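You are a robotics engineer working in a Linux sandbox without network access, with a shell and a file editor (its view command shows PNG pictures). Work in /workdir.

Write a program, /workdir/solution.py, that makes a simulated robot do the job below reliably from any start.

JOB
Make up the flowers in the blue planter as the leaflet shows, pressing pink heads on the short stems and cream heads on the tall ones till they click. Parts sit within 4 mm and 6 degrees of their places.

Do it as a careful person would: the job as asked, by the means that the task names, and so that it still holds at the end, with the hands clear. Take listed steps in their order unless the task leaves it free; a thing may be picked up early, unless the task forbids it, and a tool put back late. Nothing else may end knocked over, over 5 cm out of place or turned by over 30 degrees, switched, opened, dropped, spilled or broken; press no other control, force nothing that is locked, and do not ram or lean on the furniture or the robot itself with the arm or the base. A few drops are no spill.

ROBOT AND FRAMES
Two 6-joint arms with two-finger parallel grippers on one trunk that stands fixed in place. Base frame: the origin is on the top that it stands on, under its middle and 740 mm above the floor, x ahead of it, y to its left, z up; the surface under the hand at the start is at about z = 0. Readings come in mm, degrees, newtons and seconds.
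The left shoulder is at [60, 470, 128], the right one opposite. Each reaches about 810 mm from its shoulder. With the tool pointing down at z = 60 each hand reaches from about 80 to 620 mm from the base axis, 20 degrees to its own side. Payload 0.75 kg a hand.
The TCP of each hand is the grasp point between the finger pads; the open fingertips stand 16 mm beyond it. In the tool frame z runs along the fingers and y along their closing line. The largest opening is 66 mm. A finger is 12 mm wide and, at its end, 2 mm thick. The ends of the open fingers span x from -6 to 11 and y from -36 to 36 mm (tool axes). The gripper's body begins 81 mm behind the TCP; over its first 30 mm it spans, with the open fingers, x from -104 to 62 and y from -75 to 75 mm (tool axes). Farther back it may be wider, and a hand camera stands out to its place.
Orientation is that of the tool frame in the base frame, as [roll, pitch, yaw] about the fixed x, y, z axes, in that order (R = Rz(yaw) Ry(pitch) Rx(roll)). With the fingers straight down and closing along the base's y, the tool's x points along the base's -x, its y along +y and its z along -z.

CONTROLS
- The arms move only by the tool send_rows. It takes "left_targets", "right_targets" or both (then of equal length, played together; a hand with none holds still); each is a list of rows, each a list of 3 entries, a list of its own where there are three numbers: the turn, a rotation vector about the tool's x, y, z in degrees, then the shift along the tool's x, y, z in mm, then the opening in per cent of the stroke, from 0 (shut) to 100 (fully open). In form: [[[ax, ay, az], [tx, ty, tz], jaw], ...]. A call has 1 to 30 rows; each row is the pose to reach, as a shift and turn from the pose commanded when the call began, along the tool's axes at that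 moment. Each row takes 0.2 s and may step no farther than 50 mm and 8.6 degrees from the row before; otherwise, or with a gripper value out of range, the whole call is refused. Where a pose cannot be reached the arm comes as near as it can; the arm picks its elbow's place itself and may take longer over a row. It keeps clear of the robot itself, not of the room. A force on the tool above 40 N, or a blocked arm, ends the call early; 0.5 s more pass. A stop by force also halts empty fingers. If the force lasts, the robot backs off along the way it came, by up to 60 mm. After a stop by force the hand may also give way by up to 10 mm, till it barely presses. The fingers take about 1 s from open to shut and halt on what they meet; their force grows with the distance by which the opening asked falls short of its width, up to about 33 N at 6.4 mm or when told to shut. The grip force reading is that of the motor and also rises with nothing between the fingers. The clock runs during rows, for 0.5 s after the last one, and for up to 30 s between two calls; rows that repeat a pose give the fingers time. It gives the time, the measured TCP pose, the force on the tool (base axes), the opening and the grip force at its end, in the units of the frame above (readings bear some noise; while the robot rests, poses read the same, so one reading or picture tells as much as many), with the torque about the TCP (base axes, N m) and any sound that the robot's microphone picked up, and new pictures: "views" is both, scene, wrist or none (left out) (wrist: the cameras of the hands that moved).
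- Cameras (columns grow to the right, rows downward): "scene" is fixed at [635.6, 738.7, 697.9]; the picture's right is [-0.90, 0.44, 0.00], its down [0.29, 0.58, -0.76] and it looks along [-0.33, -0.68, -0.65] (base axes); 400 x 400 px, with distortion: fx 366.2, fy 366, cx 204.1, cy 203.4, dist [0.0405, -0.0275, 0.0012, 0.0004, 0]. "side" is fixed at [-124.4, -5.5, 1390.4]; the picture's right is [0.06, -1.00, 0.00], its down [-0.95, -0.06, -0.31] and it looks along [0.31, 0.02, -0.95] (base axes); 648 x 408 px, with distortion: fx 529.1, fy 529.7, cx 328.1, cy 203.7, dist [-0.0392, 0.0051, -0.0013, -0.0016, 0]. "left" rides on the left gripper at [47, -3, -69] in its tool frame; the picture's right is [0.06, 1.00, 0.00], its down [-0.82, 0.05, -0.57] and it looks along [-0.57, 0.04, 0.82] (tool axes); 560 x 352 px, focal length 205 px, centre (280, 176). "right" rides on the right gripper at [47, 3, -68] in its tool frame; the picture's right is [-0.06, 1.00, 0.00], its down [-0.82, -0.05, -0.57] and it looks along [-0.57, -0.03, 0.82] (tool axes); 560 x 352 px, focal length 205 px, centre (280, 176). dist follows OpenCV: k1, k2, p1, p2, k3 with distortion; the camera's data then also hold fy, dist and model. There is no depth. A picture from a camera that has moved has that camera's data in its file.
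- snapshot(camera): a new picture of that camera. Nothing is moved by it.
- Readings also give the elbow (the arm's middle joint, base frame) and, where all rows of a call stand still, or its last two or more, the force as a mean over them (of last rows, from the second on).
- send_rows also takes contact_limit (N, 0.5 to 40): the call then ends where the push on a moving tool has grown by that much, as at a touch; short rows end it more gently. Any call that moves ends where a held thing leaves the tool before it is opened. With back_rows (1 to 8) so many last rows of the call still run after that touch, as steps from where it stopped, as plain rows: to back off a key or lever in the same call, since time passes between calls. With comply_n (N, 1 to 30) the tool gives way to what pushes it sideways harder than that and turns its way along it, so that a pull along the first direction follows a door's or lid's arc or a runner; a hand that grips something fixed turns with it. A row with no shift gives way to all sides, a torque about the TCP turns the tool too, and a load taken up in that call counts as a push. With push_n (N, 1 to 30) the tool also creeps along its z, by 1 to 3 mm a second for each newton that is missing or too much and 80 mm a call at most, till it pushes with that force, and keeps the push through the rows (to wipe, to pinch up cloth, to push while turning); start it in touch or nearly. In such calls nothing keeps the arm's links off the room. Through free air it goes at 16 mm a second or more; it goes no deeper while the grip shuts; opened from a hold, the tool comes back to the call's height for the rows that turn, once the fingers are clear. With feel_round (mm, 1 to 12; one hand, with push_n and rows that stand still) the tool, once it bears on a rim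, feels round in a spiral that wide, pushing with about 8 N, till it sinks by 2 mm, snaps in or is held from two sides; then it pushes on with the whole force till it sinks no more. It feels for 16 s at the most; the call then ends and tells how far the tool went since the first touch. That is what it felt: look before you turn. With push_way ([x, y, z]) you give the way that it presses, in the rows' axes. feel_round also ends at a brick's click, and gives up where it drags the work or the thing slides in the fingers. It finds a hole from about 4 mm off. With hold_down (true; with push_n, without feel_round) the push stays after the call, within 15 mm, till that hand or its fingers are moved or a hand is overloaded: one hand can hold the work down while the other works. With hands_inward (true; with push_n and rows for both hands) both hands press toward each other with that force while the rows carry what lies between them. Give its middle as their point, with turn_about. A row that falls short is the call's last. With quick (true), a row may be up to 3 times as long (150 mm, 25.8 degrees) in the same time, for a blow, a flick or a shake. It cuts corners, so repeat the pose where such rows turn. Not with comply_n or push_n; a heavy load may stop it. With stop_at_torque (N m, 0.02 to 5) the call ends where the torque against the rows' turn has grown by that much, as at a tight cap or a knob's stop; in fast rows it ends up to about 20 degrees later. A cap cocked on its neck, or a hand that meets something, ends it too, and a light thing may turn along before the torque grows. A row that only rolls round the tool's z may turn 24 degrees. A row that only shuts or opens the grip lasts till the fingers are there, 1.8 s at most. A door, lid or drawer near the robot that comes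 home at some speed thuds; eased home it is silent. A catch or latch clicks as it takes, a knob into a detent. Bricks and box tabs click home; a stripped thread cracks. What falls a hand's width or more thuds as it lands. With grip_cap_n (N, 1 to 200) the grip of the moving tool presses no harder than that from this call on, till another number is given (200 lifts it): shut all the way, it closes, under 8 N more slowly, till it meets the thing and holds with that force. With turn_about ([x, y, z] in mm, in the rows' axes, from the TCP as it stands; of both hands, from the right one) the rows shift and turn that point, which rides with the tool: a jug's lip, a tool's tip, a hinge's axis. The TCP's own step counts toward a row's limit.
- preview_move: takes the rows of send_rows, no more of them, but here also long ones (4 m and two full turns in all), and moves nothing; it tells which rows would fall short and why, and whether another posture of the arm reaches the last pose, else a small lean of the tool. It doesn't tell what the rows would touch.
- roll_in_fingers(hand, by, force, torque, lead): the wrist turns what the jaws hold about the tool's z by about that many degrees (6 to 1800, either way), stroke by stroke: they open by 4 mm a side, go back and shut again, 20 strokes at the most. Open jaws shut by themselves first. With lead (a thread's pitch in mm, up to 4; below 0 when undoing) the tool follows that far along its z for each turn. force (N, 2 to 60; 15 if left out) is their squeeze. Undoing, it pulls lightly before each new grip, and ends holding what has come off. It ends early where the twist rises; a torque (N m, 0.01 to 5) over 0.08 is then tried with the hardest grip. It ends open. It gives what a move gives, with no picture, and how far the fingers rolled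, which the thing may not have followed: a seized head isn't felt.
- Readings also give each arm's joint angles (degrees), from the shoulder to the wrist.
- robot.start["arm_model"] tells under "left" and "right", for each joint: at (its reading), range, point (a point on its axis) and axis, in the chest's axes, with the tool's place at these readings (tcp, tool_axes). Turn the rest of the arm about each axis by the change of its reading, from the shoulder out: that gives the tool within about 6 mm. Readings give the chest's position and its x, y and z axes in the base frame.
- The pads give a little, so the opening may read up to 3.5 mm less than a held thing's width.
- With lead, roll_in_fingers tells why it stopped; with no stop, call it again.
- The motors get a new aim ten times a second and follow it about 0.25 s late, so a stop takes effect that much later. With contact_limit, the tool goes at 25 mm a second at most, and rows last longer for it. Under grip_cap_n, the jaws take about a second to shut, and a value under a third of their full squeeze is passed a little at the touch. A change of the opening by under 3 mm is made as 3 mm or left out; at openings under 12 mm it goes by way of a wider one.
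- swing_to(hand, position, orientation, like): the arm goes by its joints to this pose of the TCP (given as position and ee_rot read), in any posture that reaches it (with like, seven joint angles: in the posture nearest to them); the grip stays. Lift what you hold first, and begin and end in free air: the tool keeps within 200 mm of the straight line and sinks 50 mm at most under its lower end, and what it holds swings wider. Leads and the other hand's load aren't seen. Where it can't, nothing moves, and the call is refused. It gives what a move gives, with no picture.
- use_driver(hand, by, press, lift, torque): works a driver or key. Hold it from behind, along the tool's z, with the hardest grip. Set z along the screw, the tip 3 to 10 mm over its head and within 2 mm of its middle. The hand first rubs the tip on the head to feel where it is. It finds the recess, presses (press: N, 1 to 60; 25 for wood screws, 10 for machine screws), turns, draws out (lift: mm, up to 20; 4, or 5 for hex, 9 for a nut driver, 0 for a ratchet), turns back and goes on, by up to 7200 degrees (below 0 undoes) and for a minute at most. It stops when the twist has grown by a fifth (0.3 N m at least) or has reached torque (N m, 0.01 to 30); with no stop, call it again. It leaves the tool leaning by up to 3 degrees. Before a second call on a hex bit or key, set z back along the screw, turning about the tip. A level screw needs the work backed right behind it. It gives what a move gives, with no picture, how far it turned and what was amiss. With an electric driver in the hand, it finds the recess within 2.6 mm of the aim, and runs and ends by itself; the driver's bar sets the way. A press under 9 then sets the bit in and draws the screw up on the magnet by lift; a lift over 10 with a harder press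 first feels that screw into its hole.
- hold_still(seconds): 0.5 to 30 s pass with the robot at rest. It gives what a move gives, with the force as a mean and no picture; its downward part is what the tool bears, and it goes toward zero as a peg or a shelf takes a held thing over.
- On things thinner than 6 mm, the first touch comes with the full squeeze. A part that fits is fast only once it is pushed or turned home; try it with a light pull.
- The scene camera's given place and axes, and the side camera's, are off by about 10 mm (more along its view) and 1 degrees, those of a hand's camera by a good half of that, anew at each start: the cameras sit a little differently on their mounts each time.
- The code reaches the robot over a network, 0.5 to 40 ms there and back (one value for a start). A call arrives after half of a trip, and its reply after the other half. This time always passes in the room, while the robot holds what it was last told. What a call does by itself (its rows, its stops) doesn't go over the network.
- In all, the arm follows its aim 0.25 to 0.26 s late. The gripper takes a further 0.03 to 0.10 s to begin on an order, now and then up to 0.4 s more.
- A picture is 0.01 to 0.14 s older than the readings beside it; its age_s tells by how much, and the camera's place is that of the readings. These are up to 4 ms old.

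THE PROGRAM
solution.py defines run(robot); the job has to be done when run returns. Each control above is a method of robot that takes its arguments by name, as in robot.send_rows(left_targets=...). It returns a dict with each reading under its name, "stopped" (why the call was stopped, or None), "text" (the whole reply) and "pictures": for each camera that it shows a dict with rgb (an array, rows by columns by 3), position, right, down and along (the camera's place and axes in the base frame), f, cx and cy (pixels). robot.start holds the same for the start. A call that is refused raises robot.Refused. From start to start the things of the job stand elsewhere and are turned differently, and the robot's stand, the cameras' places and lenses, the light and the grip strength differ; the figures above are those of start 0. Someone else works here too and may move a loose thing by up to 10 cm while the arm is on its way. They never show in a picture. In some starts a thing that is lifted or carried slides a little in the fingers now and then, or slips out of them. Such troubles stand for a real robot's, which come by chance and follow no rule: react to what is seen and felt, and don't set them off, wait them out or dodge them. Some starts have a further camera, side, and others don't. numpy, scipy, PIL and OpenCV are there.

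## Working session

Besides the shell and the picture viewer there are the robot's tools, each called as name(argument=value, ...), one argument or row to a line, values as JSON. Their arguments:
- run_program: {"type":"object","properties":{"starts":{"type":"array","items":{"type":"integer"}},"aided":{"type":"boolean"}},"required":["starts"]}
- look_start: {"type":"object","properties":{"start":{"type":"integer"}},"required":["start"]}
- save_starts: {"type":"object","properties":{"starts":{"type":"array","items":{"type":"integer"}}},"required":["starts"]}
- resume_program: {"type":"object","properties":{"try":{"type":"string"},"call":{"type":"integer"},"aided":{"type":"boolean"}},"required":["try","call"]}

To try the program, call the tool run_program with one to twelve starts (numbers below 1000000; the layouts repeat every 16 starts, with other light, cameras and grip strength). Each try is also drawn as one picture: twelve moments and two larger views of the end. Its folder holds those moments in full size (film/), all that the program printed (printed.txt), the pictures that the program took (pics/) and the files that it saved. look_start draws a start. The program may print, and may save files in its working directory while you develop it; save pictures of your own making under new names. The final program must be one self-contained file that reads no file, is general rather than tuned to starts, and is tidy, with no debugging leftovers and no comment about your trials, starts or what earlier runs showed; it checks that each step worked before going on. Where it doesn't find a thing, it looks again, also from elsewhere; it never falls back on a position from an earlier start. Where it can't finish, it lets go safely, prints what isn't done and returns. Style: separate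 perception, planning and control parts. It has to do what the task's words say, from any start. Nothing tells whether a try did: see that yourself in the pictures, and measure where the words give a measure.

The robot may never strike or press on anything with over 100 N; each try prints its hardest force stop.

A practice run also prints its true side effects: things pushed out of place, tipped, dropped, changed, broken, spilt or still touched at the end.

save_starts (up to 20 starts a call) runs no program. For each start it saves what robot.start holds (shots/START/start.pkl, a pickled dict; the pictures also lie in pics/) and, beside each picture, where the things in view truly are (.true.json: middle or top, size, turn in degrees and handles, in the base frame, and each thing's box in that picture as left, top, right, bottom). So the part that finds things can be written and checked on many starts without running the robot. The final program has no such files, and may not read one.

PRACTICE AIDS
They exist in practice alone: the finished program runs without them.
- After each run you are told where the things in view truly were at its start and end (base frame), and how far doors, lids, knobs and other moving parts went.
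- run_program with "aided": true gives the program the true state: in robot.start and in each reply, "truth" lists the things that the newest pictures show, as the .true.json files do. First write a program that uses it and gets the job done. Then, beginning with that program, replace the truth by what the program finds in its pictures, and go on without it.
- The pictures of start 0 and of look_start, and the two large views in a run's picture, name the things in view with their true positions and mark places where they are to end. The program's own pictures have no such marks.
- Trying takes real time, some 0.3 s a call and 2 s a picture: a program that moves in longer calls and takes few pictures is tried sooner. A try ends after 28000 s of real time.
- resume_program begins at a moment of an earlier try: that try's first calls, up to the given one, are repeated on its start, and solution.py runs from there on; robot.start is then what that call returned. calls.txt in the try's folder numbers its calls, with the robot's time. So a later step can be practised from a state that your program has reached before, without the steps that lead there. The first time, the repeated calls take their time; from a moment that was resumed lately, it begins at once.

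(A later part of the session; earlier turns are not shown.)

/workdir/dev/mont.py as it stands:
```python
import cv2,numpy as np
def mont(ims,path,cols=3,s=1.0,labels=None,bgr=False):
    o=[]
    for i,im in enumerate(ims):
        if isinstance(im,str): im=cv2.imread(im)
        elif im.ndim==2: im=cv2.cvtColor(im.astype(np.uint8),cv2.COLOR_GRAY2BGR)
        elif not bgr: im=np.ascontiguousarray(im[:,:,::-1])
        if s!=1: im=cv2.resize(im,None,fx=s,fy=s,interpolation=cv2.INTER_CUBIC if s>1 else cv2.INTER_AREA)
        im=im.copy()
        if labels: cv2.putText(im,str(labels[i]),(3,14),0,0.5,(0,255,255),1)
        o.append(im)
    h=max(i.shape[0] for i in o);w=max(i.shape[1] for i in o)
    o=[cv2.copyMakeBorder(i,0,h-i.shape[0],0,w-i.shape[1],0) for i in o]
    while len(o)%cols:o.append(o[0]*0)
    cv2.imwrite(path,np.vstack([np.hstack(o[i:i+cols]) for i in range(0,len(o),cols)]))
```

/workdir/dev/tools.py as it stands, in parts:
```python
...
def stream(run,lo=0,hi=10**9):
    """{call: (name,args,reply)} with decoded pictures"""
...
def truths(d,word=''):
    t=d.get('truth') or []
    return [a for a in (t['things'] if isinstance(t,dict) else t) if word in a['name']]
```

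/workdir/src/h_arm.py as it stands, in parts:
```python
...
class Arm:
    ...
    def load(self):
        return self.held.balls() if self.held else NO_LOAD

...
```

```bash
cd /workdir; awk '$1>=168 && $1<=215' runs/030_start28/out.txt | cut -c1-230; ls runs/030_start28/ | grep "^s_01[789]"; cat dev/sh.py dev/pp.py
```

```text
168 HOLD pink head left 5.6  relay
168 move left [[-79 15 87 -11 75 -103] [-56 26 79 -2 61 -157]]
169    off [-0.11 -0.4   0.17  0.36  0.01 -0.09]
170       creep [ -1.8   0.2 -14.6] [ 0.6 -1.8  1.6]
171       creep [ -1.3  -0.6 -13. ] [ 1.3 -0.8  1.6]
172       creep [ -1.3  -0.4 -11.6] [ 0.4 -1.6  1.7]
173       creep [-0.5 -0.8 -9.9] [ 1.  -1.2  2.1]
174       creep [ 0.2 -0.  -7.5] [ 1.2 -1.1  1.7]
175       creep [ 0.2  0.2 -6.3] [ 1.2 -1.1  2.3]
176       creep [ 0.2  0.4 -4.2] [ 0.6 -1.3  2.8]
177       creep [ 0.   0.2 -3.2] [ 0.3 -0.3  9.8]
179 PICK sprig [501. 329.  22.] left 0.3 1.1  
179 move left [[-53 13 91 -2 62 -155] [-14 12 103 -9 49 -140]]
180    off [-0.11 -0.35  0.07 -0.1  -0.05  0.15]
181 confirm sprig 1 110 [-4.9 -8.   0.3] [ 3.7 -2.6  0. ]
184 confirm sprig 1 152 [-0.83  0.78  0.09] [1.6 1.9 0. ]
186 confirm sprig 1 86 [-0.8  0.9  1.1] [0.7 1.2 0. ]
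187       creep [ 2.2 -1.1 -9.3] [-1.4  0.6  1. ]
188       creep [ 1.2 -1.  -6.8] [-0.6 -0.3  1.4]
189       creep [ 1.  -1.1 -3.6] [-0.8 -0.2  1.5]
190       creep [ 0.2 -1.2 -1.1] [-0.5  0.   1.6]
191       creep [-0.  -1.3  2. ] [-1.5  1.7  1.2]
192 closed 2.2 32.6 [47.8 -0.  15.4] [-0.95  0.   -0.32]
193 HOLD sprig left 0.8  
193 move left [[-27 8 103 1 48 -137] [-100 4 130 97 60 -128]]
195    off [ 0.07 -0.13 -0.18 -0.32 -0.08  0.16]
195 SETBACK the sprig is not in the fingers
196    ! send_rows {'heard': 'thud, thud, thud, thud'}
196 move left [[-77 -10 128 66 70 -95] [15 -30 100 0 90 0]]
197    ! send_rows {'heard': 'thud, thud, thud'}
197    off [-0.23 -0.13  0.68  0.04 -0.14  0.16]
198 move left [[-42 -15 127 -49 70 -42]]
199    off [ 0.08 -0.47  0.05  0.17 -0.39  0.07]
199 viewpoint left [  0. 136. 235.]
200 move left [[-32 26 92 -57 95 -103]]
201    off [-0.24  0.18 -0.06  0.26 -0.16  0.04]
201 viewpoint left [199.  52. 172.]
202 move left [[-76 9 81 -5 81 -133]]
203    off [ 0.3  -0.04  0.11 -0.1   0.25  0.07]
203 viewpoint left [-33. -59. 260.]
204 move left [[-91 -13 115 13 71 -46]]
205    off [ 0.13 -0.04 -0.04 -0.15 -0.22 -0.07]
205 viewpoint left [-122.  122.  207.]
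206 move left [[15 -30 100 0 90 0]]
207    off [-0.58 -0.25  0.53  0.03  0.12 -0.08]
207 move right [[52 -1 116 58 48 145]]
208    off [-0.18 -0.64  0.45  0.05 -0.04 -0.52]
208 viewpoint right [  90. -159.  203.]
209 move right [[79 -20 126 22 37 58]]
210    off [-0.11  0.11  0.26  0.24 -0.16 -0.03]
210 viewpoint right [-126. -219.  210.]
211 move right [[-15 -30 100 0 90 0]]
212    off [-0.04 -0.23  0.12  0.02  0.31 -0.32]
212 found [[planter [189. -29.  24.] [0. 0. 1.]] [pink head [350.  30.  21.] [0. 0. 1.]] [cream head [150. 220.  20.] [0. 0. 1.]] [pink head [ 71. 190.  21.] [0. 0. 1.]]]
212 PICK sprig [419. 125.  30.] left 0.4 1.1  
212 move left [[-11 -26 103 22 79 -28] [-67 23 99 60 61 -107]]
213    off [ 0.16 -0.32  0.1  -0.32  0.07  0.12]
214 confirm sprig 1 56 [0.9 1.6 0.6] [-0.1 -1.9 -0. ]
s_0181_013_confirm.jpg
s_0184_014_confirm.jpg
s_0186_015_confirm.jpg
import sys,glob,cv2,numpy as np
from mont import mont
run=sys.argv[1]; lo,hi=int(sys.argv[2]),int(sys.argv[3]); tags=sys.argv[4].split(',') if len(sys.argv)>4 and sys.argv[4]!='all' else None
ims=[]
for f in sorted(glob.glob(f'/workdir/runs/{run}/s_*.jpg')):
    p=f.split('/')[-1][:-4].split('_')
    if lo<=int(p[1])<=hi and (not tags or p[3] in tags):
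        im=cv2.imread(f); ims+=[im[:,k:k+330] for k in range(0,im.shape[1],330)]
sc=float(sys.argv[5]) if len(sys.argv)>5 else .75
mont(ims,'/workdir/v/a.png',min(len(ims),int(1500/(330*sc))),sc,bgr=True); print(len(ims))
"""pp.py RUN call call ... : the program's pictures at these calls (a-b = all in range) -> v/a.png"""
from tools import *
run=sys.argv[1]; want=[]
for a in sys.argv[2:]:
    want+=list(range(int(a.split('-')[0]),int(a.split('-')[-1])+1))
S=stream(run,min(want),max(want)); ims=[]
for c in want:
    for h,p in S.get(c,(0,0,{'pictures':{}}))[2]['pictures'].items():
        im=p['rgb'].copy(); cv2.putText(im,f'{c} {h}',(3,14),0,.5,(255,255,0)); ims.append(im)
mont(ims,'/workdir/v/a.png',min(len(ims),3),1.0 if len(ims)<=4 else .9); print(len(ims))
```

```bash
cd /workdir/dev; python sh.py 030_start28 179 195 all 1; cp ../v/a.png ../v/b.png; cat tools.py; python - <<'E'
from tools import *
S=stream('030_start28',185,197)
for c,(n,k,r) in S.items():
    print(c,n,round(r['clock'],1),r['left_width'],r['left_finger_force'],r['left_position'],r['left_force'],r.get('heard'),r.get('stopped'), len(k.get('left_targets',[])))
    T=r.get('truth')
    if T:
        T=T['things'] if isinstance(T,dict) else T
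        for a in T:
            if 'sprig' in a['name'] and a['centre'][1]>200: print('     ',a)
E
```

```text
3
import sys,pickle,time,json,glob; sys.path.insert(0,'/workdir/src'); sys.path.insert(0,'/workdir/dev')
import importlib,os
for _m in sorted(os.listdir('/workdir/src')):
    if _m.endswith('.py'): exec(f'from {_m[:-3]} import *')
from mont import mont
np.set_printoptions(linewidth=200,suppress=True,precision=2)
def old_views(run,E=None,tag=''):
    L=pickle.load(open(f'/workdir/runs/{run}/log.pkl','rb')); E=E or {h:ArmModel(h,L[0]) for h in SIDE}; V=[]
    for l in L[1:]:
        for h,p in l.get('pictures',{}).items():
            if h in SIDE and l['tag'].startswith(tag):
                v=View(E,h,l); v.l=l; v.tag=l['tag']; V.append(v)
    return E,V
def open_mask0(v):
    dark=(cv2.blur(v.rgb.max(2),(3,3))<70).astype(np.uint8); dark[:120]=0
    dark=cv2.morphologyEx(dark,cv2.MORPH_OPEN,np.ones((5,5),np.uint8))
    return cv2.dilate(dark,np.ones((3,3),np.uint8))==0
def ortho(v,origin,ex,ey,w,h,res=0.25):
    """picture resampled on a plane: origin at the centre, ex right, ey up"""
    a=(np.arange(int(w/res))+.5)*res-w/2;b=h/2-(np.arange(int(h/res))+.5)*res
    P=np.array(origin,float)+a[None,:,None]*np.array(ex,float)+b[:,None,None]*np.array(ey,float)
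    uv,d=v.project(P); uv[d<1]=-9
    return cv2.remap(v.rgb,uv[...,0].astype(np.float32),uv[...,1].astype(np.float32),cv2.INTER_CUBIC)
def grid(im,w,h,res,step=10,x0=0,y0=0):
    im=im.copy();o=im.copy()
    for x in np.arange(np.ceil((x0-w/2)/step)*step,x0+w/2,step):
        c=int(round((x-x0+w/2)/res-.5));cv2.line(o,(c,0),(c,im.shape[0]),(255,255,255),1);cv2.putText(im,'%d'%x,(c+1,im.shape[0]-3),0,.35,(255,255,0),1)
    for y in np.arange(np.ceil((y0-h/2)/step)*step,y0+h/2,step):
        c=int(round((h/2-(y-y0))/res-.5));cv2.line(o,(0,c),(im.shape[1],c),(255,255,255),1);cv2.putText(im,'%d'%y,(1,c-2),0,.35,(255,255,0),1)
    return cv2.addWeighted(im,.7,o,.3,0)
def survey_run(s): return f'01{5 if s<8 else 6}_start{s}'
def all_truth(L):
    T={}
    for l in L:
        t=l.get('truth') or []
        for a in (t['things'] if isinstance(t,dict) else t): T[(a['name'],tuple(a['centre']))]=a
    return list(T.values())
def true_axis(a): return np.sin(a['tilt']*DEG)*heading((a['yaw']-90)*DEG)+np.cos(a['tilt']*DEG)*UP
def load_survey(s):
    E,P=pickle.load(open(f'/workdir/runs/{survey_run(s)}/cal.pkl','rb'))
    L=pickle.load(open(f'/workdir/runs/{survey_run(s)}/log.pkl','rb'))
    V=old_views(survey_run(s),E,'survey')[1]
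    for h in SIDE: E[h].table_colour=measure_table_colour([v for v in V if v.hand==h])
    return E,V,all_truth(L[:20]),P
def level_warp(v,im,z,res=2,x0=-120,x1=860,y0=-720,y1=720):
    xs=np.arange(x1,x0,-res);ys=np.arange(y1,y0,-res)
    P=np.stack(np.broadcast_arrays(xs[:,None],ys[None],z),-1); uv,d=v.project(P); uv[d<1]=-9
    return cv2.remap(im,uv[...,0].astype(np.float32),uv[...,1].astype(np.float32),cv2.INTER_LINEAR,borderValue=[np.nan]*4)

def overlay(v,frame,shape,zoom=5,pad=10,size=None,edges=True):
    o=list(outline(v,frame,shape)); 
    c=v.project(carry(frame,np.vstack([p.corners for p in shape])))[0]
    lo=np.clip(c.min(0)-pad,0,[550,342]).astype(int); hi=np.clip(c.max(0)+pad,lo+8,[560,352]).astype(int)
    if size: zoom=size/max(hi-lo)
    im=np.clip(v.rgb[lo[1]:hi[1],lo[0]:hi[0]]*(170/v.model.table_colour),0,255).astype(np.uint8)
    im=cv2.resize(im,None,fx=zoom,fy=zoom,interpolation=cv2.INTER_CUBIC)
    for piece,P,px,n in o:
        m,w=find_edges(v,piece.colour,px,n,1.5)
        for p,nn,mm,ww in zip(px,n,m,w):
            cv2.circle(im,tuple(((p-lo+.5)*zoom).astype(int)),1,(255,255,0) if ww>.5 else (255,0,0),-1)
    return im
def true_frame(a,O=np.zeros(3)):
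    c=np.array(a['centre'])+O; n=a['name']
    if 'planter' in n or 'block' in n: return pose(c-UP*a['size'][2]/2,axis_turn(2,a['yaw']*DEG))
    ax=true_axis(a); return upright_frame(c-ax*a['size'][2]/2,ax)
def kind_of(a):
    n=a['name']
    for k,w in (('planter','planter'),('block','block'),('sprig','sprig'),('short stem','short'),('tall stem','tall'),('pink head','pink'),('cream head','cream')):
        if w in n: return k

def stream(run,lo=0,hi=10**9):
    """{call: (name,args,reply)} with decoded pictures"""
    out={}
    with open(f'/workdir/runs/{run}/log.pkl','rb') as f:
        while True:
            try: c,n,k,d=pickle.load(f)
            except EOFError: break
            if c>hi: break
            if c>=lo:
                d['pictures']={h:dict(p,rgb=cv2.imdecode(p['rgb'],1)) for h,p in d['pictures'].items()}
                out[c]=(n,k,d)
    return out
def load_job(run,call=None):
    js=sorted(int(f.split('job')[-1][:-4]) for f in glob.glob(f'/workdir/runs/{run}/job*.pkl'))
    c=max([j for j in js if call is None or j<=call] or js[:1])
    return pickle.load(open(f'/workdir/runs/{run}/job{c}.pkl','rb'))
def set_reply(job,S,call):
    rep=dict(job.rig.link.reply)
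    for c in sorted(S):
        if c<=call: rep.update(S[c][2])
    job.rig.link.reply=rep
def truths(d,word=''):
    t=d.get('truth') or []
    return [a for a in (t['things'] if isinstance(t,dict) else t) if word in a['name']]
185 send_rows 285.8 31.9 0.1 [505.7, 323.3, 35.1] [0.9, -0.5, 2.4] None None 3
      {'name': 'leaf sprig', 'centre': [502.0, 336.0, 25.0], 'size': [45.0, 45.0, 122.0], 'yaw': 64.0, 'tilt': 97, 'foot_top_z': [-9.0, 60.0]}Traceback (most recent call last):
  File "<stdin>", line 4, in <module>
KeyError: 'clock'
```

View /workdir/v/b.png

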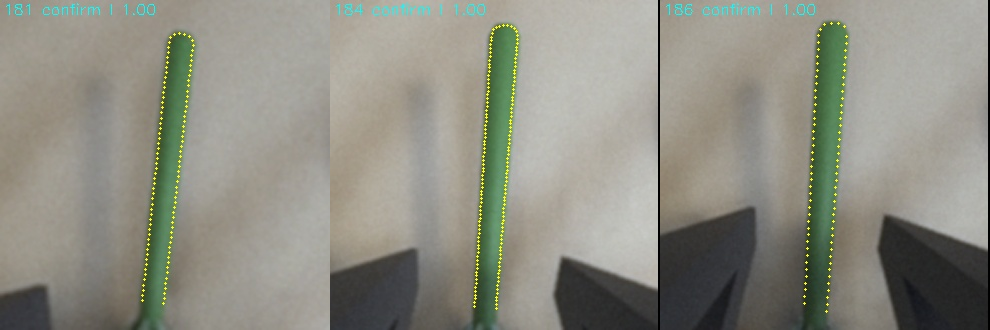

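```bash
cd /workdir/dev; python - <<'E'
from tools import *
S=stream('030_start28',180,197)
for c,(n,k,r) in S.items():
    print(c,n,round(r.get('clock',0),1),r.get('left_width'),r.get('left_finger_force'),r.get('left_position'),r.get('left_ee_rot'),r.get('left_force'),r.get('heard'),r.get('stopped'), len(k.get('left_targets',[])))
    for a in truths(r,'sprig'):
        if a['centre'][1]>200: print('     ',a)
E
grep -h " closed " /workdir/runs/030_*/out.txt /workdir/runs/029*/out.txt /workdir/runs/028*/out.txt| awk '$3<10' | awk '{printf "%s ", $3}' | tr ' ' '\n' | sort -n | uniq -c | tr '\n' ';'
```

```text
180 send_rows 280.9 51.8 0.0 [487.4, 333.2, 91.6] [-176.4, -17.6, -50.2] [4.1, -2.2, 0.0] None None 15
      {'name': 'leaf sprig', 'centre': [502.0, 336.0, 25.0], 'size': [45.0, 45.0, 122.0], 'yaw': 64.0, 'tilt': 97, 'foot_top_z': [-9.0, 60.0]}
181 snapshot 0 None None None None None None None 0
      {'name': 'leaf sprig', 'centre': [502.0, 336.0, 25.0], 'size': [45.0, 45.0, 122.0], 'yaw': 64.0, 'tilt': 97, 'foot_top_z': [-9.0, 60.0]}
182 send_rows 282.7 31.9 0.0 [487.5, 333.8, 91.3] [-176.3, -17.5, -50.2] [4.4, -0.6, -0.3] None None 3
      {'name': 'leaf sprig', 'centre': [502.0, 336.0, 25.0], 'size': [45.0, 45.0, 122.0], 'yaw': 64.0, 'tilt': 97, 'foot_top_z': [-9.0, 60.0]}
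183 send_rows 284.6 31.9 0.0 [500.7, 330.7, 52.4] [-172.7, -16.6, -55.9] [-0.8, -0.2, 1.0] None None 6
      {'name': 'leaf sprig', 'centre': [502.0, 336.0, 25.0], 'size': [45.0, 45.0, 122.0], 'yaw': 64.0, 'tilt': 97, 'foot_top_z': [-9.0, 60.0]}
184 snapshot 0 None None None None None None None 0
      {'name': 'leaf sprig', 'centre': [502.0, 336.0, 25.0], 'size': [45.0, 45.0, 122.0], 'yaw': 64.0, 'tilt': 97, 'foot_top_z': [-9.0, 60.0]}
185 send_rows 285.8 31.9 0.1 [505.7, 323.3, 35.1] [-172.6, -18.9, -56.7] [0.9, -0.5, 2.4] None None 3
      {'name': 'leaf sprig', 'centre': [502.0, 336.0, 25.0], 'size': [45.0, 45.0, 122.0], 'yaw': 64.0, 'tilt': 97, 'foot_top_z': [-9.0, 60.0]}
186 snapshot 0 None None None None None None None 0
      {'name': 'leaf sprig', 'centre': [502.0, 336.0, 25.0], 'size': [45.0, 45.0, 122.0], 'yaw': 64.0, 'tilt': 97, 'foot_top_z': [-9.0, 60.0]}
187 send_rows 286.6 31.9 0.1 [506.7, 322.3, 34.6] [-172.5, -19.3, -56.9] [-1.4, 0.6, 1.0] None None 1
      {'name': 'leaf sprig', 'centre': [502.0, 336.0, 25.0], 'size': [45.0, 45.0, 122.0], 'yaw': 64.0, 'tilt': 97, 'foot_top_z': [-9.0, 60.0]}
188 send_rows 287.3 31.9 0.1 [507.6, 322.1, 32.0] [-172.5, -19.4, -57.0] [-0.6, -0.3, 1.4] None None 1
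      {'name': 'leaf sprig', 'centre': [502.0, 336.0, 25.0], 'size': [45.0, 45.0, 122.0], 'yaw': 64.0, 'tilt': 97, 'foot_top_z': [-9.0, 60.0]}
189 send_rows 288.0 31.9 0.1 [507.8, 322.1, 28.9] [-172.6, -19.3, -56.9] [-0.8, -0.2, 1.5] None None 1
      {'name': 'leaf sprig', 'centre': [502.0, 336.0, 25.0], 'size': [45.0, 45.0, 122.0], 'yaw': 64.0, 'tilt': 97, 'foot_top_z': [-9.0, 60.0]}
190 send_rows 288.8 31.9 0.0 [508.6, 322.1, 26.4] [-172.5, -19.4, -56.8] [-0.5, 0.0, 1.6] None None 1
      {'name': 'leaf sprig', 'centre': [502.0, 336.0, 25.0], 'size': [45.0, 45.0, 122.0], 'yaw': 64.0, 'tilt': 97, 'foot_top_z': [-9.0, 60.0]}
191 send_rows 289.5 31.9 0.1 [508.8, 322.2, 23.3] [-172.6, -19.3, -56.8] [-1.5, 1.7, 1.2] None None 1
      {'name': 'leaf sprig', 'centre': [502.0, 336.0, 25.0], 'size': [45.0, 45.0, 122.0], 'yaw': 64.0, 'tilt': 97, 'foot_top_z': [-9.0, 60.0]}
192 send_rows 291.0 2.2 32.6 [508.9, 322.4, 23.1] [-172.5, -19.2, -56.9] [-2.7, 0.4, 1.2] None None 3
      {'name': 'leaf sprig', 'centre': [504.0, 337.0, 25.0], 'size': [45.0, 45.0, 122.0], 'yaw': 64.0, 'tilt': 97, 'foot_top_z': [-9.0, 60.0]}
193 send_rows 293.2 2.2 32.9 [507.5, 323.5, 79.4] [-172.6, -18.5, -56.6] [0.1, 1.0, -2.8] None None 8
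      {'name': 'leaf sprig', 'centre': [502.0, 337.0, 81.0], 'size': [45.0, 45.0, 122.0], 'yaw': 62.0, 'tilt': 96, 'foot_top_z': [47.0, 115.0]}
194 send_rows 299.8 2.0 33.1 [272.9, 116.8, 133.6] [-158.1, 54.6, -165.0] [1.4, -5.6, -0.8] None None 30
195 send_rows 302.1 2.0 33.0 [159.7, 60.5, 165.3] [171.8, 73.9, 134.2] [-1.2, -4.7, -1.6] None None 9
196 send_rows 303.7 25.0 0.0 [158.7, 60.9, 164.9] [170.6, 74.0, 132.7] [0.0, -4.6, -1.8] thud, thud, thud, thud None 3
      {'name': 'leaf sprig', 'centre': [-455.0, 469.0, -687.0], 'size': [45.0, 45.0, 122.0], 'yaw': -71.0, 'tilt': 58, 'foot_top_z': [-740.0, -633.0]}
197 send_rows 308.9 25.0 0.0 [302.9, 534.2, 329.1] [179.9, 19.6, -165.4] [1.0, -1.5, -3.0] thud, thud, thud None 23
      1 2.2;      1 2.6;      3 2.7;      1 2.8;      2 2.9;      1 3;      1 3.2;      1 3.3;      3 3.4;      2 3.5;     17 3.6;      5 3.7;      9 3.8;     10 3.9;      4 4;      1 4.2;      1 5;      3 5.1;      1 5.2;     17 5.3;     12 5.4;     12 5.5;     16 5.6;     11 5.7;
```

```bash
cd /workdir; cat src/b_parts.py; sed -n 150,297p src/a_geom.py
```

```text
from a_geom import *
# ======================================================================================
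# The parts. Each one's frame has its origin at the foot and its z toward the top.
# ======================================================================================

PLANTER_SIZE = np.array([272.0, 74.0, 44.0])
BLOCK_SIZE = np.array([256.0, 58.0, 50.0])
PLANTER_FLOOR, PLANTER_RIM = 8.0, 42.0
FRONT_HOLES = np.array([[x, -16.0, 0] for x in range(-105, 106, 35)])
BACK_HOLES = np.array([[x, 16.0, 0] for x in range(-105, 106, 70)])
HOLES = np.vstack([FRONT_HOLES, BACK_HOLES])
LENGTH = {'planter': 44.0, 'block': 50.0, 'sprig': 122.0, 'short stem': 134.0, 'tall stem': 181.0,
          'pink head': 40.0, 'cream head': 40.0}
STEM_RADIUS, STALK_RADIUS, PEG_LENGTH, BARE_STALK = 3.3, 3.0, 10.0, 66.0
BOWL_HEIGHT, BOWL_RADIUS = 26.0, 21.0
RACK_SIZE = np.array([244.0, 166.0, 31.0])
RACK_HOLES = {'short stem': np.array([[x, 0.0, 0] for x in (-66, 0, 66)]),
              'tall stem': np.array([[x, 58.0, 0] for x in (-99, -33, 33, 99)])}


class Piece:
    """A convex piece of a part. Its colour names what sets its outline off; a mark is seen only from above.

    The true outline may be off by the roughness.
    """

    def __init__(self, corners, colour, mark=False, roughness=0.0):
        self.corners, self.colour, self.mark, self.roughness = np.array(corners, float), colour, mark, roughness


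def lathe(profile, colour, mark=False, at=(0, 0, 0), roughness=0.0):
    """A round piece, from (height, radius) pairs."""
    ring = heading(np.arange(20) * np.pi / 10)
    return Piece(np.vstack([at + z * UP + radius * ring for z, radius in profile]), colour, mark, roughness)


def slab(size, profile, rounding, colour):
    """A box with round upright edges, from (height, inset) pairs."""
    arcs = [(np.sign(heading(start + 45 * DEG)), heading(start + np.linspace(0, 90, 4) * DEG))
            for start in np.arange(4) * 90 * DEG]
    return Piece(np.vstack([corner * (size / 2 - rounding) + (rounding - inset) * arc + z * UP
                            for z, inset in profile for corner, arc in arcs]), colour)


def stem_shape(length):
    return [lathe([(0, 2.8), (1.5, STEM_RADIUS), (length - PEG_LENGTH, STEM_RADIUS)], 'green'),
            lathe([(length - PEG_LENGTH, 2.2), (length - 1, 2.2), (length, 1.5)], 'green')]


def head_shape(colour):
    bowl = [(12, 12), (16, 17.2), (21, 20.4), (BOWL_HEIGHT, BOWL_RADIUS), (33, 18.5), (38, 12)]
    return [lathe([(0, 7), (11, 7)], 'green'), lathe([(37.5, 3.3)], 'yellow', True), lathe(bowl, colour, roughness=2.5)]


SHAPES = {
    'planter': [slab(PLANTER_SIZE, [(0, 2), (2, 0), (39.5, 0), (41.5, 2)], 8, 'blue')],
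    'block': [slab(BLOCK_SIZE, [(0, 0), (49, 0), (50, 1)], 1.5, 'oak')]
    + [lathe([(BLOCK_SIZE[2], 3.3)], 'dark', True, hole) for hole in HOLES],
    'sprig': [lathe([(0, 2.6), (1, STALK_RADIUS), (BARE_STALK + 10, STALK_RADIUS)], 'green'),
              lathe([(BARE_STALK, 4), (88, 21), (108, 21), (122, 8)], None)],
    'short stem': stem_shape(LENGTH['short stem']),
    'tall stem': stem_shape(LENGTH['tall stem']),
    'pink head': head_shape('pink'),
    'cream head': head_shape('cream'),
}
# Off the table, a cream bowl may be seen against anything.
RAISED_SHAPES = {**SHAPES, 'cream head': head_shape('pale')}

# Swollen boxes (middle, half sizes, radius) that fill each part.
BULK = {
    'planter': [((0, 0, 4), (133, 34, 1), 3)] + [((0, y, 22), (133, 1, 19), 3) for y in (-33, 33)]
    + [((x, 0, 22), (1, 34, 19), 3) for x in (-132, 132)],
    'block': [((0, 0, 25), (124, 25, 21), 4)],
    'sprig': [((0, 0, 40), (0, 0, 36.5), 3.5)]
    + [((0, 0, z), (0, 0, 0), radius) for z, radius in ((72, 10), (84, 14), (100, 23))],
    **{kind: [((0, 0, LENGTH[kind] / 2), (0, 0, LENGTH[kind] / 2 - 3.5), 3.5)] for kind in RACK_HOLES},
    **{kind: [((0, 0, 7), (0, 0, 0), 7), ((0, 0, 23), (0, 0, 0), 20)] for kind in ('pink head', 'cream head')},
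}


def family(kind):
    return kind.split()[-1]


class Thing:
    """A part, where it is believed to be, whether it has been fitted, and if so, whether it went home."""

    def __init__(self, kind, frame):
        self.kind, self.frame, self.fitted, self.home = kind, frame, False, True

    @property
    def axis(self):
        return self.frame[:3, 2]

    def at(self, height):
        """The point on its axis so far from its foot."""
        return self.frame[:3, 3] + height * self.axis

    @property
    def middle(self):
        return self.at(LENGTH[self.kind] / 2)

    @property
    def corners(self):
        return carry(self.frame, np.vstack([piece.corners for piece in SHAPES[self.kind]]))

    def settled(self):
        """Puts right what can't be: a head at rest that leans a little, a part that reaches into the table."""
        if 'head' in self.kind and abs(self.axis[2]) > 0.96:
            axis = UP * np.sign(self.axis[2])
            self.frame = upright_frame(self.at(BOWL_HEIGHT) - BOWL_HEIGHT * axis, axis)
        self.frame = shifted(self.frame, max(0, -self.corners[:, 2].min()) * UP)
        return self

    def same_as(self, other):
        """Whether both take up the same space."""
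        return family(self.kind) == family(other.kind) and norm(self.middle - other.middle) < 25

    def solids(self):
        return [Solid(self.frame @ pose(middle), half, radius) for middle, half, radius in BULK[self.kind]]

    def balls(self):
        """Balls (x, y, z, radius) that fill it."""
        balls = []
        for middle, half, radius in BULK[self.kind]:
            spans = [np.linspace(-h, h, 1 + int(np.ceil(h / 8))) for h in half]
            balls += [[*carry(self.frame, np.add(middle, spot)), radius] for spot in itertools.product(*spans)]
        return np.array(balls)
        return norm(np.maximum(out, 0)) + np.minimum(out.max(-1), 0) - self.radius


class Balls:
    """A solid made of balls."""

    def __init__(self, centres, radii):
        self.centres, self.radii = centres, radii
        self.low, self.high = (centres - radii[:, None]).min(0), (centres + radii[:, None]).max(0)

    def distance(self, points):
        return (cdist(points, self.centres) - self.radii).min(1)


def clearance(solids, points, horizon):
    """Each point's distance from the nearest solid, but no more than the horizon."""
    flat = points.reshape(-1, 3)
    gaps, columns = np.full(len(flat), float(horizon)), np.ascontiguousarray(flat.T)
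    for solid in solids:
        near = np.flatnonzero((columns[2] < solid.high[2] + horizon) & (columns[1] < solid.high[1] + horizon)
                              & (columns[1] > solid.low[1] - horizon))
        near = near[(columns[0, near] > solid.low[0] - horizon) & (columns[0, near] < solid.high[0] + horizon)]
        if len(near):
            gaps[near] = np.minimum(gaps[near], solid.distance(flat[near]))
    return gaps.reshape(points.shape[:-1])


def in_sight(eye, points, screens, margin=0.5):
    """Whether the lines from the points to the eye pass all the screens by a margin."""
    toward = eye - points
    along = np.minimum(3 + margin + 170 * np.linspace(0, 1.3, 50) ** 1.5, norm(toward)[..., None] - 15)
    lines = points[..., None, :] + along[..., None] * unit(toward)[..., None, :]
    return clearance(screens, lines, margin).min(-1) >= margin


def shoulder(hand):
    return np.array([60.0, 470.0 * SIDE[hand], 128.0])


def arm_frames(hand, q):
    """The frames of the upper arm (at the shoulder), the forearm (at the elbow), the wrist and the tool."""
    q = np.asarray(q, float)
    upper = axis_turn(2, q[..., 0]) @ axis_turn(1, q[..., 1])
    fore = upper @ axis_turn(1, q[..., 2])
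    rolled = fore @ axis_turn(2, q[..., 3])
    tool = rolled @ axis_turn(1, q[..., 4]) @ axis_turn(2, q[..., 5])
    elbow = shoulder(hand) + upper @ np.array([ELBOW_OFFSET, 0, LINK])
    wrist = elbow + LINK * fore[..., 2]
    return (pose(shoulder(hand), upper), pose(elbow, fore), pose(wrist, rolled),
            pose(wrist + WRIST_TO_TCP * tool[..., 2], tool))


def forward(hand, q):
    return arm_frames(hand, q)[3]


def joints_for(hand, t, flip=False):
    """Joint angles for tool poses, with the wrist bent either way; the arm is stretched toward what is too far."""
    to_wrist = t[..., :3, 3] - WRIST_TO_TCP * t[..., :3, 2] - shoulder(hand)
    far, upper, skew = norm(to_wrist), np.hypot(ELBOW_OFFSET, LINK), np.arctan2(ELBOW_OFFSET, LINK)
    bend = np.arccos(np.clip((far ** 2 - upper ** 2 - LINK ** 2) / (2 * upper * LINK), -1, 1))
    lean = (np.arctan2(norm(to_wrist[..., :2]), to_wrist[..., 2])
            - np.arctan2(LINK * np.sin(bend), upper + LINK * np.cos(bend)))
    azimuth = bearing(to_wrist)
    rest = np.swapaxes(axis_turn(2, azimuth) @ axis_turn(1, lean + bend), -1, -2) @ t[..., :3, :3]
    sign = np.where(flip, -1.0, 1.0)
    return np.stack([azimuth, lean - skew, bend + skew,
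                     np.arctan2(sign * rest[..., 1, 2], sign * rest[..., 0, 2]),
                     sign * np.arccos(np.clip(rest[..., 2, 2], -1, 1)),
                     np.arctan2(sign * rest[..., 2, 1], -sign * rest[..., 2, 0])], -1)


def read_pose(reply, hand):
    return pose(reply[hand + '_position'], Rotation.from_euler('xyz', reply[hand + '_ee_rot'], True).as_matrix())


def read_joints(reply, hand):
    """The joint angles; they are worked out from the pose where possible, as that is read more finely."""
    mirror = -SIDE[hand]
    coarse = np.array(reply[hand + '_joint angles'])[[0, 1, 3, 4, 5, 6]] * DEG * [mirror, 1, 1, mirror, 1, mirror]
    fine = joints_for(hand, read_pose(reply, hand), coarse[4] < 0)
    return fine if np.abs(fine - coarse).max() < 2 * DEG else coarse


# Cross-sections of a finger: z, lowest x, highest x, and its two faces' distances from the pad.
FINGER = np.array([[13.5, -3, 9, 0, 3], [9, -4, 9, 0, 4], [4, -5, 10, 0, 5.5], [-2, -7, 11, 0, 8],
                   [-9, -10, 12, 0, 11], [-17, -13, 14, 1, 15], [-27, -17, 17, 1, 20],
                   [-39, -21, 22, 2, 25], [-53, -27, 28, 3, 30], [-67, -24, 24, 3, 32]])
# Balls (x, y, z, radius) that cover the gripper's body, the forearm and the upper arm.
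PALM = np.array([[x, y, -90, 19] for x in (-6, 7) for y in range(-60, 61, 20)]
                + [[-24, 0, -98, 21], [32, 0, -90, 14], [50, 0, -84, 15], [-92, 3, -120, 34], [-55, 0, -122, 25],
                   [-22, 0, -122, 24], [0, 0, -130, 24], [0, 0, -162, 31], [0, 0, -200, 44]], float)
FOREARM = np.array([[0, 0, z, 40] for z in range(0, 280, 38)], float)
UPPER_ARM = np.array([[0, 0, z, 42] for z in range(60, 301, 40)] + [[45, 0, 300, 48]], float)


def finger_balls(opening):
    balls = []
    for z, low, high, inner, outer in FINGER:
        radius = (outer - inner) / 2
        for x in np.linspace(low + radius, high - radius, 3 if z > -20 else 2 + (z < -45)):
            balls += [[x, side * (opening / 2 + inner + radius), z, radius * 1.12] for side in (-1, 1)]
    return np.array(balls)


FINGER_BALLS = len(finger_balls(0))
HAND_BALLS = FINGER_BALLS + len(PALM)
ARM_BALLS = HAND_BALLS + len(FOREARM) + len(UPPER_ARM)
NO_LOAD = np.zeros((0, 4))


class ArmModel:
    """An arm as it truly is: it differs from its readings by joint zeros, its camera's seat and its footing."""

    SPREAD = np.r_[np.array([1.2, 0.4, 0.5, 3.2, 1.8, 3.0]) * DEG,
                   [5.0] * 3, [0.7 * DEG] * 3, [2.0] * 3, [0.3 * DEG] * 2]

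    def __init__(self, hand, start):
        picture = start['pictures'][hand]
        camera = pose(picture['position'], np.array([picture['right'], picture['down'], picture['along']]).T)
        self.hand, self.given_mount = hand, inverse(read_pose(start, hand)) @ camera
        self.table_colour = np.ones(3)
        self.set_errors(0 * self.SPREAD)

    def set_errors(self, errors):
        self.zeros, lean = errors[:6], turn(np.r_[errors[15:], 0])
        self.footing = pose(errors[12:15] + shoulder(self.hand) - lean @ shoulder(self.hand), lean)
        self.mount = pose(self.given_mount[:3, 3] + errors[6:9], turn(errors[9:12]) @ self.given_mount[:3, :3])

    def tool(self, q):
        return self.footing @ forward(self.hand, q + self.zeros)

    def joints(self, t, flip):
        """The readings at which the tool has these poses; NaN where out of reach."""
        q = wrap(joints_for(self.hand, inverse(self.footing) @ t, flip) - self.zeros)
        return np.where(np.all((q > JOINT_LOW) & (q < JOINT_HIGH), -1)[..., None], q, np.nan)

    def balls(self, q, opening, load=NO_LOAD):
        """Centres and radii of balls that cover the arm: fingers first, the load (tool frame) last."""
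        upper, fore, _, tool = arm_frames(self.hand, q + self.zeros)
        groups = ((tool, finger_balls(opening)), (tool, PALM), (fore, FOREARM), (upper, UPPER_ARM), (tool, load))
        return (np.concatenate([carry(self.footing @ frame, balls[:, :3]) for frame, balls in groups], -2),
                np.concatenate([balls[:, 3] for _, balls in groups]))

    def solids(self, q, opening, load=NO_LOAD):
        centres, radii = self.balls(q, opening, load)
        cuts = [FINGER_BALLS, HAND_BALLS, HAND_BALLS + len(FOREARM), ARM_BALLS]
        return [Balls(*group) for group in zip(np.split(centres, cuts), np.split(radii, cuts)) if len(group[1])]
```

```bash
cd /workdir/dev; python - <<'E'
from tools import *
import collections
for run in sorted(glob.glob('/workdir/runs/0*')):
    n=run.split('/')[-1]
    if n[:3] in('015','016') : continue
    W=collections.Counter()
    try:
        with open(run+'/log.pkl','rb') as f:
            while True:
                try: x=pickle.load(f)
                except EOFError: break
                L=[x[3]] if isinstance(x,tuple) else x
                for d in L:
                    for h in SIDE:
                        if d.get(h+'_width',99)<2.7: W[d[h+'_width'],round(d[h+'_finger_force'])]+=1
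    except Exception as e: print(n,e)
    if W: print(n,dict(W))
E
```

```text
002_start1 [Errno 2] No such file or directory: '/workdir/runs/002_start1/log.pkl'
003_start0 [Errno 2] No such file or directory: '/workdir/runs/003_start0/log.pkl'
005_start0 [Errno 2] No such file or directory: '/workdir/runs/005_start0/log.pkl'
007_start0 {(0.0, 26): 1}
013_start0 {(0.0, 26): 2}
018_start0 {(0.0, 26): 2, (0.0, 25): 1}
019_start0 {(0.0, 25): 1, (0.0, 26): 3, (0.6, 2): 1}
020_start0 {(0.0, 25): 8, (0.0, 26): 25, (0.0, 0): 219, (0.6, 2): 1}
021_start0 {(0.0, 25): 2, (0.0, 26): 1}
029_start2 {(2.4, 33): 19, (2.4, 32): 2, (2.4, 34): 1}
030_start17 {(2.6, 33): 10, (2.6, 32): 1, (2.6, 34): 1, (2.3, 33): 14, (2.3, 32): 2, (2.3, 34): 1}
030_start28 {(2.2, 33): 2, (2.0, 33): 2}
```

```bash
cd /workdir; awk '$1>=92 && $1<=200' runs/030_start20/out.txt | grep -v "   off\|move " | cut -c1-200
```

```text
93 viewpoint right [-162.  -94.  167.]
94 gauge [0.82 154 0.92] [0.97 33 0.99]
94    goal [285.  269.1  42.2] change [-1.1  0.9 -0.6] sd 3.53 tilt [-2.4 -0. ]
97 viewpoint right [  73. -269.  114.]
98 gauge [0.96 157 0.93] [0.86 18 0.65]
98    goal [285.7 269.5  41.3] change [ 0.68  0.38 -0.92] sd 1.34 tilt [ 0.03 -0.2 ]
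99 viewpoint right [-116. -202.   94.]
100 gauge [0.62 119 0.7] [1 24 0.99]
100    goal [285.9 269.5  41. ] change [ 0.2  -0.01 -0.23] sd 1.29 tilt [ 1.5 -0.1]
102       creep [ 1.7 -1.4 -3.3] [ 2.6 -2.2 -3.5]
103       creep [ 1.1 -0.7 -3.2] [ 1.2  0.3 -1.7]
104       creep [-0.4  0.2 -3.1] [ 0.  -1.2 -2. ]
105       creep [-1.2  1.2 -2.4] [-0.1 -0.7 -1.5]
106       creep [-0.74  0.99 -0.11] [-0.7 -0.4 -2. ]
106       creep [ -0.7   1.  -10.6] [-0.7 -0.4 -2. ]
107       creep [-0.3  0.2 -9. ] [ 0.7 -0.3 -0.8]
108       creep [ 0.4 -0.4 -7.3] [ 0.6 -0.6 -1.1]
109       creep [ 0.4 -0.2 -7. ] [ 1.   0.4 -1.4]
110       creep [-0.1  0.1 -5.6] [-0.4 -0.7 -0.1]
111       creep [-0.5  0.1 -4.6] [-0.1  0.4  0.2]
112       creep [-0.3  0.2 -3.5] [-1.  -1.8  0.4]
113       creep [-0.1  0.1 -1.8] [ 0.2 -0.7  1.6]
114       creep [-0.09  0.25 -0.84] [-0.4 -1.7  0.4]
115       creep [-0.07  0.73  0.26] [-0.5 -1.8  0.5]
115       creep [  0.    0.  -28.7] [-0.5 -1.8  0.5]
116       creep [  0.    1.2 -24.1] [ 1.6 -4.7  0.7]
117       creep [  0.3   2.  -20.5] [ 0.3 -4.3  1.4]
118       creep [  0.2   2.1 -19. ] [-2.9 -3.2 18.1]
118 depth 18.04
119 SETBACK the block did not go into its place
119 HOLD block left 4.6  
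122 viewpoint right [-159.  -94.  168.]
123 gauge [0.89 160 0.91] [0.9 41 0.97]
123    goal [286.  267.3  41.3] change [-0.5 -1.5 -1.5] sd 3.46 tilt [-2.1 -8.2]
126 viewpoint right [  72. -269.  114.]
127 gauge [0.93 156 0.85] [0.74 19 0.01]
127    goal [284.3 266.3  43.4] change [-1.7 -1.   2.1] sd 1.44 tilt [0.58 0.38]
128 viewpoint right [-115. -202.   95.]
129 gauge [0.62 117 0.73] [1 26 0.99]
129    goal [284.3 266.3  43.2] change [-0.02  0.04 -0.25] sd 1.35 tilt [1.9 0.5]
131 viewpoint right [ 140. -245.  256.]
132 gauge [0.93 220 0.99] [0.57 11 0.03]
132    goal [284.8 266.7  42.8] change [ 0.5   0.36 -0.37] sd 1.11 tilt [ 3.5 -0. ]
134       creep [ 1.5 -1.6 -3. ] [ 3.1 -1.1 -2.9]
135       creep [ 1.1 -0.8 -3.2] [ 0.4  0.7 -2.3]
136       creep [-0.4 -0.1 -3.1] [-1.   1.  -2.4]
137       creep [-1.3  0.6 -2.8] [ 1.1  0.  -1.4]
138       creep [-0.53  0.03 -0.36] [ 0.9  0.2 -1.1]
138       creep [ -0.5   0.  -10.9] [ 0.9  0.2 -1.1]
139       creep [ -0.7   0.1 -10. ] [-0.3 -0.5 -1.2]
140       creep [-0.5 -0.  -7.8] [ 0.6 -0.2  0.4]
141       creep [ 0.3 -0.2 -6. ] [ 0.7 -1.6  0.4]
142       creep [ 0.3 -0.  -5.2] [0.3 0.  0.8]
143       creep [ 0.3  0.3 -3.8] [-0.5 -0.2  0.6]
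144       creep [ 0.5  0.7 -2.5] [ 0.7 -1.3  0.4]
145       creep [ 0.34  0.78 -0.91] [ 0.3 -1.   0.7]
146       creep [ 0.3  1.2 -0. ] [ 0.  -1.8  1.4]
146       creep [  0.   0. -29.] [ 0.  -1.8  1.4]
147       creep [ -0.    0.9 -25.2] [-0.2 -2.9  1.3]
148       creep [ -0.1   2.1 -21. ] [ 1.8 -6.   1.2]
149       creep [ -0.3   2.3 -19.6] [-1.6 -2.2 12.9]
149 depth 17.44
150 SETBACK the block did not go into its place
150 HOLD block left 6.8  
154 viewpoint right [-160.  -93.  169.]
155 gauge [0.91 156 0.92] [0.92 40 0.99]
155    goal [283.5 269.6  39.7] change [-2.7 -0.1 -3.1] sd 3.54 tilt [-3.2 -8. ]
158 viewpoint right [  73. -269.  115.]
159 gauge [0.97 152 0.93] [0.79 20 0.39]
159    goal [283.1 269.3  40. ] change [-0.48 -0.26  0.36] sd 1.46 tilt [0.35 0.36]
160 viewpoint right [-115. -202.   94.]
161 gauge [0.65 115 0.72] [1 26 0.99]
161    goal [283.  269.3  40. ] change [-0.05  0.01 -0.04] sd 1.37 tilt [1.6 0.5]
162 viewpoint right [  -0. -223.  200.]
163 gauge [0.78 200 0.11] [0.68 36 0.6]
163    goal [282.8 269.4  40.2] change [-0.19  0.04  0.23] sd 1.21 tilt [2.4 0.3]
165       creep [ 1.8 -1.6 -3.1] [ 1.5 -1.5 -2.5]
166       creep [ 0.8 -1.1 -3.1] [ 0.8 -0.4 -2.3]
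167       creep [-0.7 -0.3 -3.1] [ 0.9  0.  -0.6]
168       creep [-1.4  0.5 -2.2] [-0.2  0.9 -1.1]
169       creep [-0.09 -0.12  0.65] [-0.3  0.1 -1. ]
169       creep [-0.1 -0.1 -9.9] [-0.3  0.1 -1. ]
170       creep [-0.5 -0.1 -8.6] [ 0.3 -0.1 -1.3]
171       creep [-0.1 -0.6 -7.3] [ 0.2 -0.4 -1.6]
172       creep [-0.2 -0.2 -5.7] [0.6 0.4 0.4]
173       creep [ 0.  0. -5.] [-0.1  0.8  0.7]
174       creep [-0.3  0.7 -3.3] [0.8 0.5 0.6]
175       creep [ 0.2  0.7 -1.9] [ 0.  -0.4  0.1]
176       creep [ 0.73  0.21 -0.8 ] [ 0.3 -0.6  1.1]
177       creep [0.42 0.71 0.6 ] [ 0.  -1.6  1.3]
177       creep [  0.    0.  -28.4] [ 0.  -1.6  1.3]
178       creep [  0.    0.4 -24.8] [ 0.3 -1.8  0.5]
179       creep [ -0.4   1.2 -21.4] [-0.1 -3.1  1.3]
180       creep [ -0.4   1.9 -18.5] [-2.8 -0.1 12.8]
181       creep [ -0.4   2.3 -18.3] [-5.3  4.2 26.5]
181 depth 18.73
182 SETBACK the block did not go into its place
182 HOLD block left 10.4  
186 viewpoint right [-161.  -95.  169.]
187 gauge [0.9 151 0.89] [0.92 41 0.99]
187    goal [282.6 271.2  39.7] change [-2.5 -0.5 -3.1] sd 3.52 tilt [-3.1 -7.9]
190 viewpoint right [  72. -269.  115.]
191 gauge [0.97 154 0.92] [0.69 18 0.14]
191    goal [281.2 270.4  41. ] change [-1.4 -0.8  1.3] sd 1.49 tilt [ 0.23 -0.01]
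192 viewpoint right [-117. -200.   94.]
193 gauge [0.64 116 0.68] [0.99 24 0.97]
193    goal [280.9 270.5  40.7] change [-0.25  0.04 -0.23] sd 1.4 tilt [ 1.1 -0.1]
194 viewpoint right [ 107. -183.  133.]
195 gauge [0.98 160 0.99] None
197 viewpoint right [   0. -186.  169.]
198 gauge [0.87 219 0.28] [0.77 30 0]
198    goal [280.9 270.6  40.8] change [-0.02  0.08  0.09] sd 1.24 tilt [ 2.4 -0.2]
200       creep [ 0.8 -1.5 -4.8] [ 2.2 -1.9 -1.8]
```

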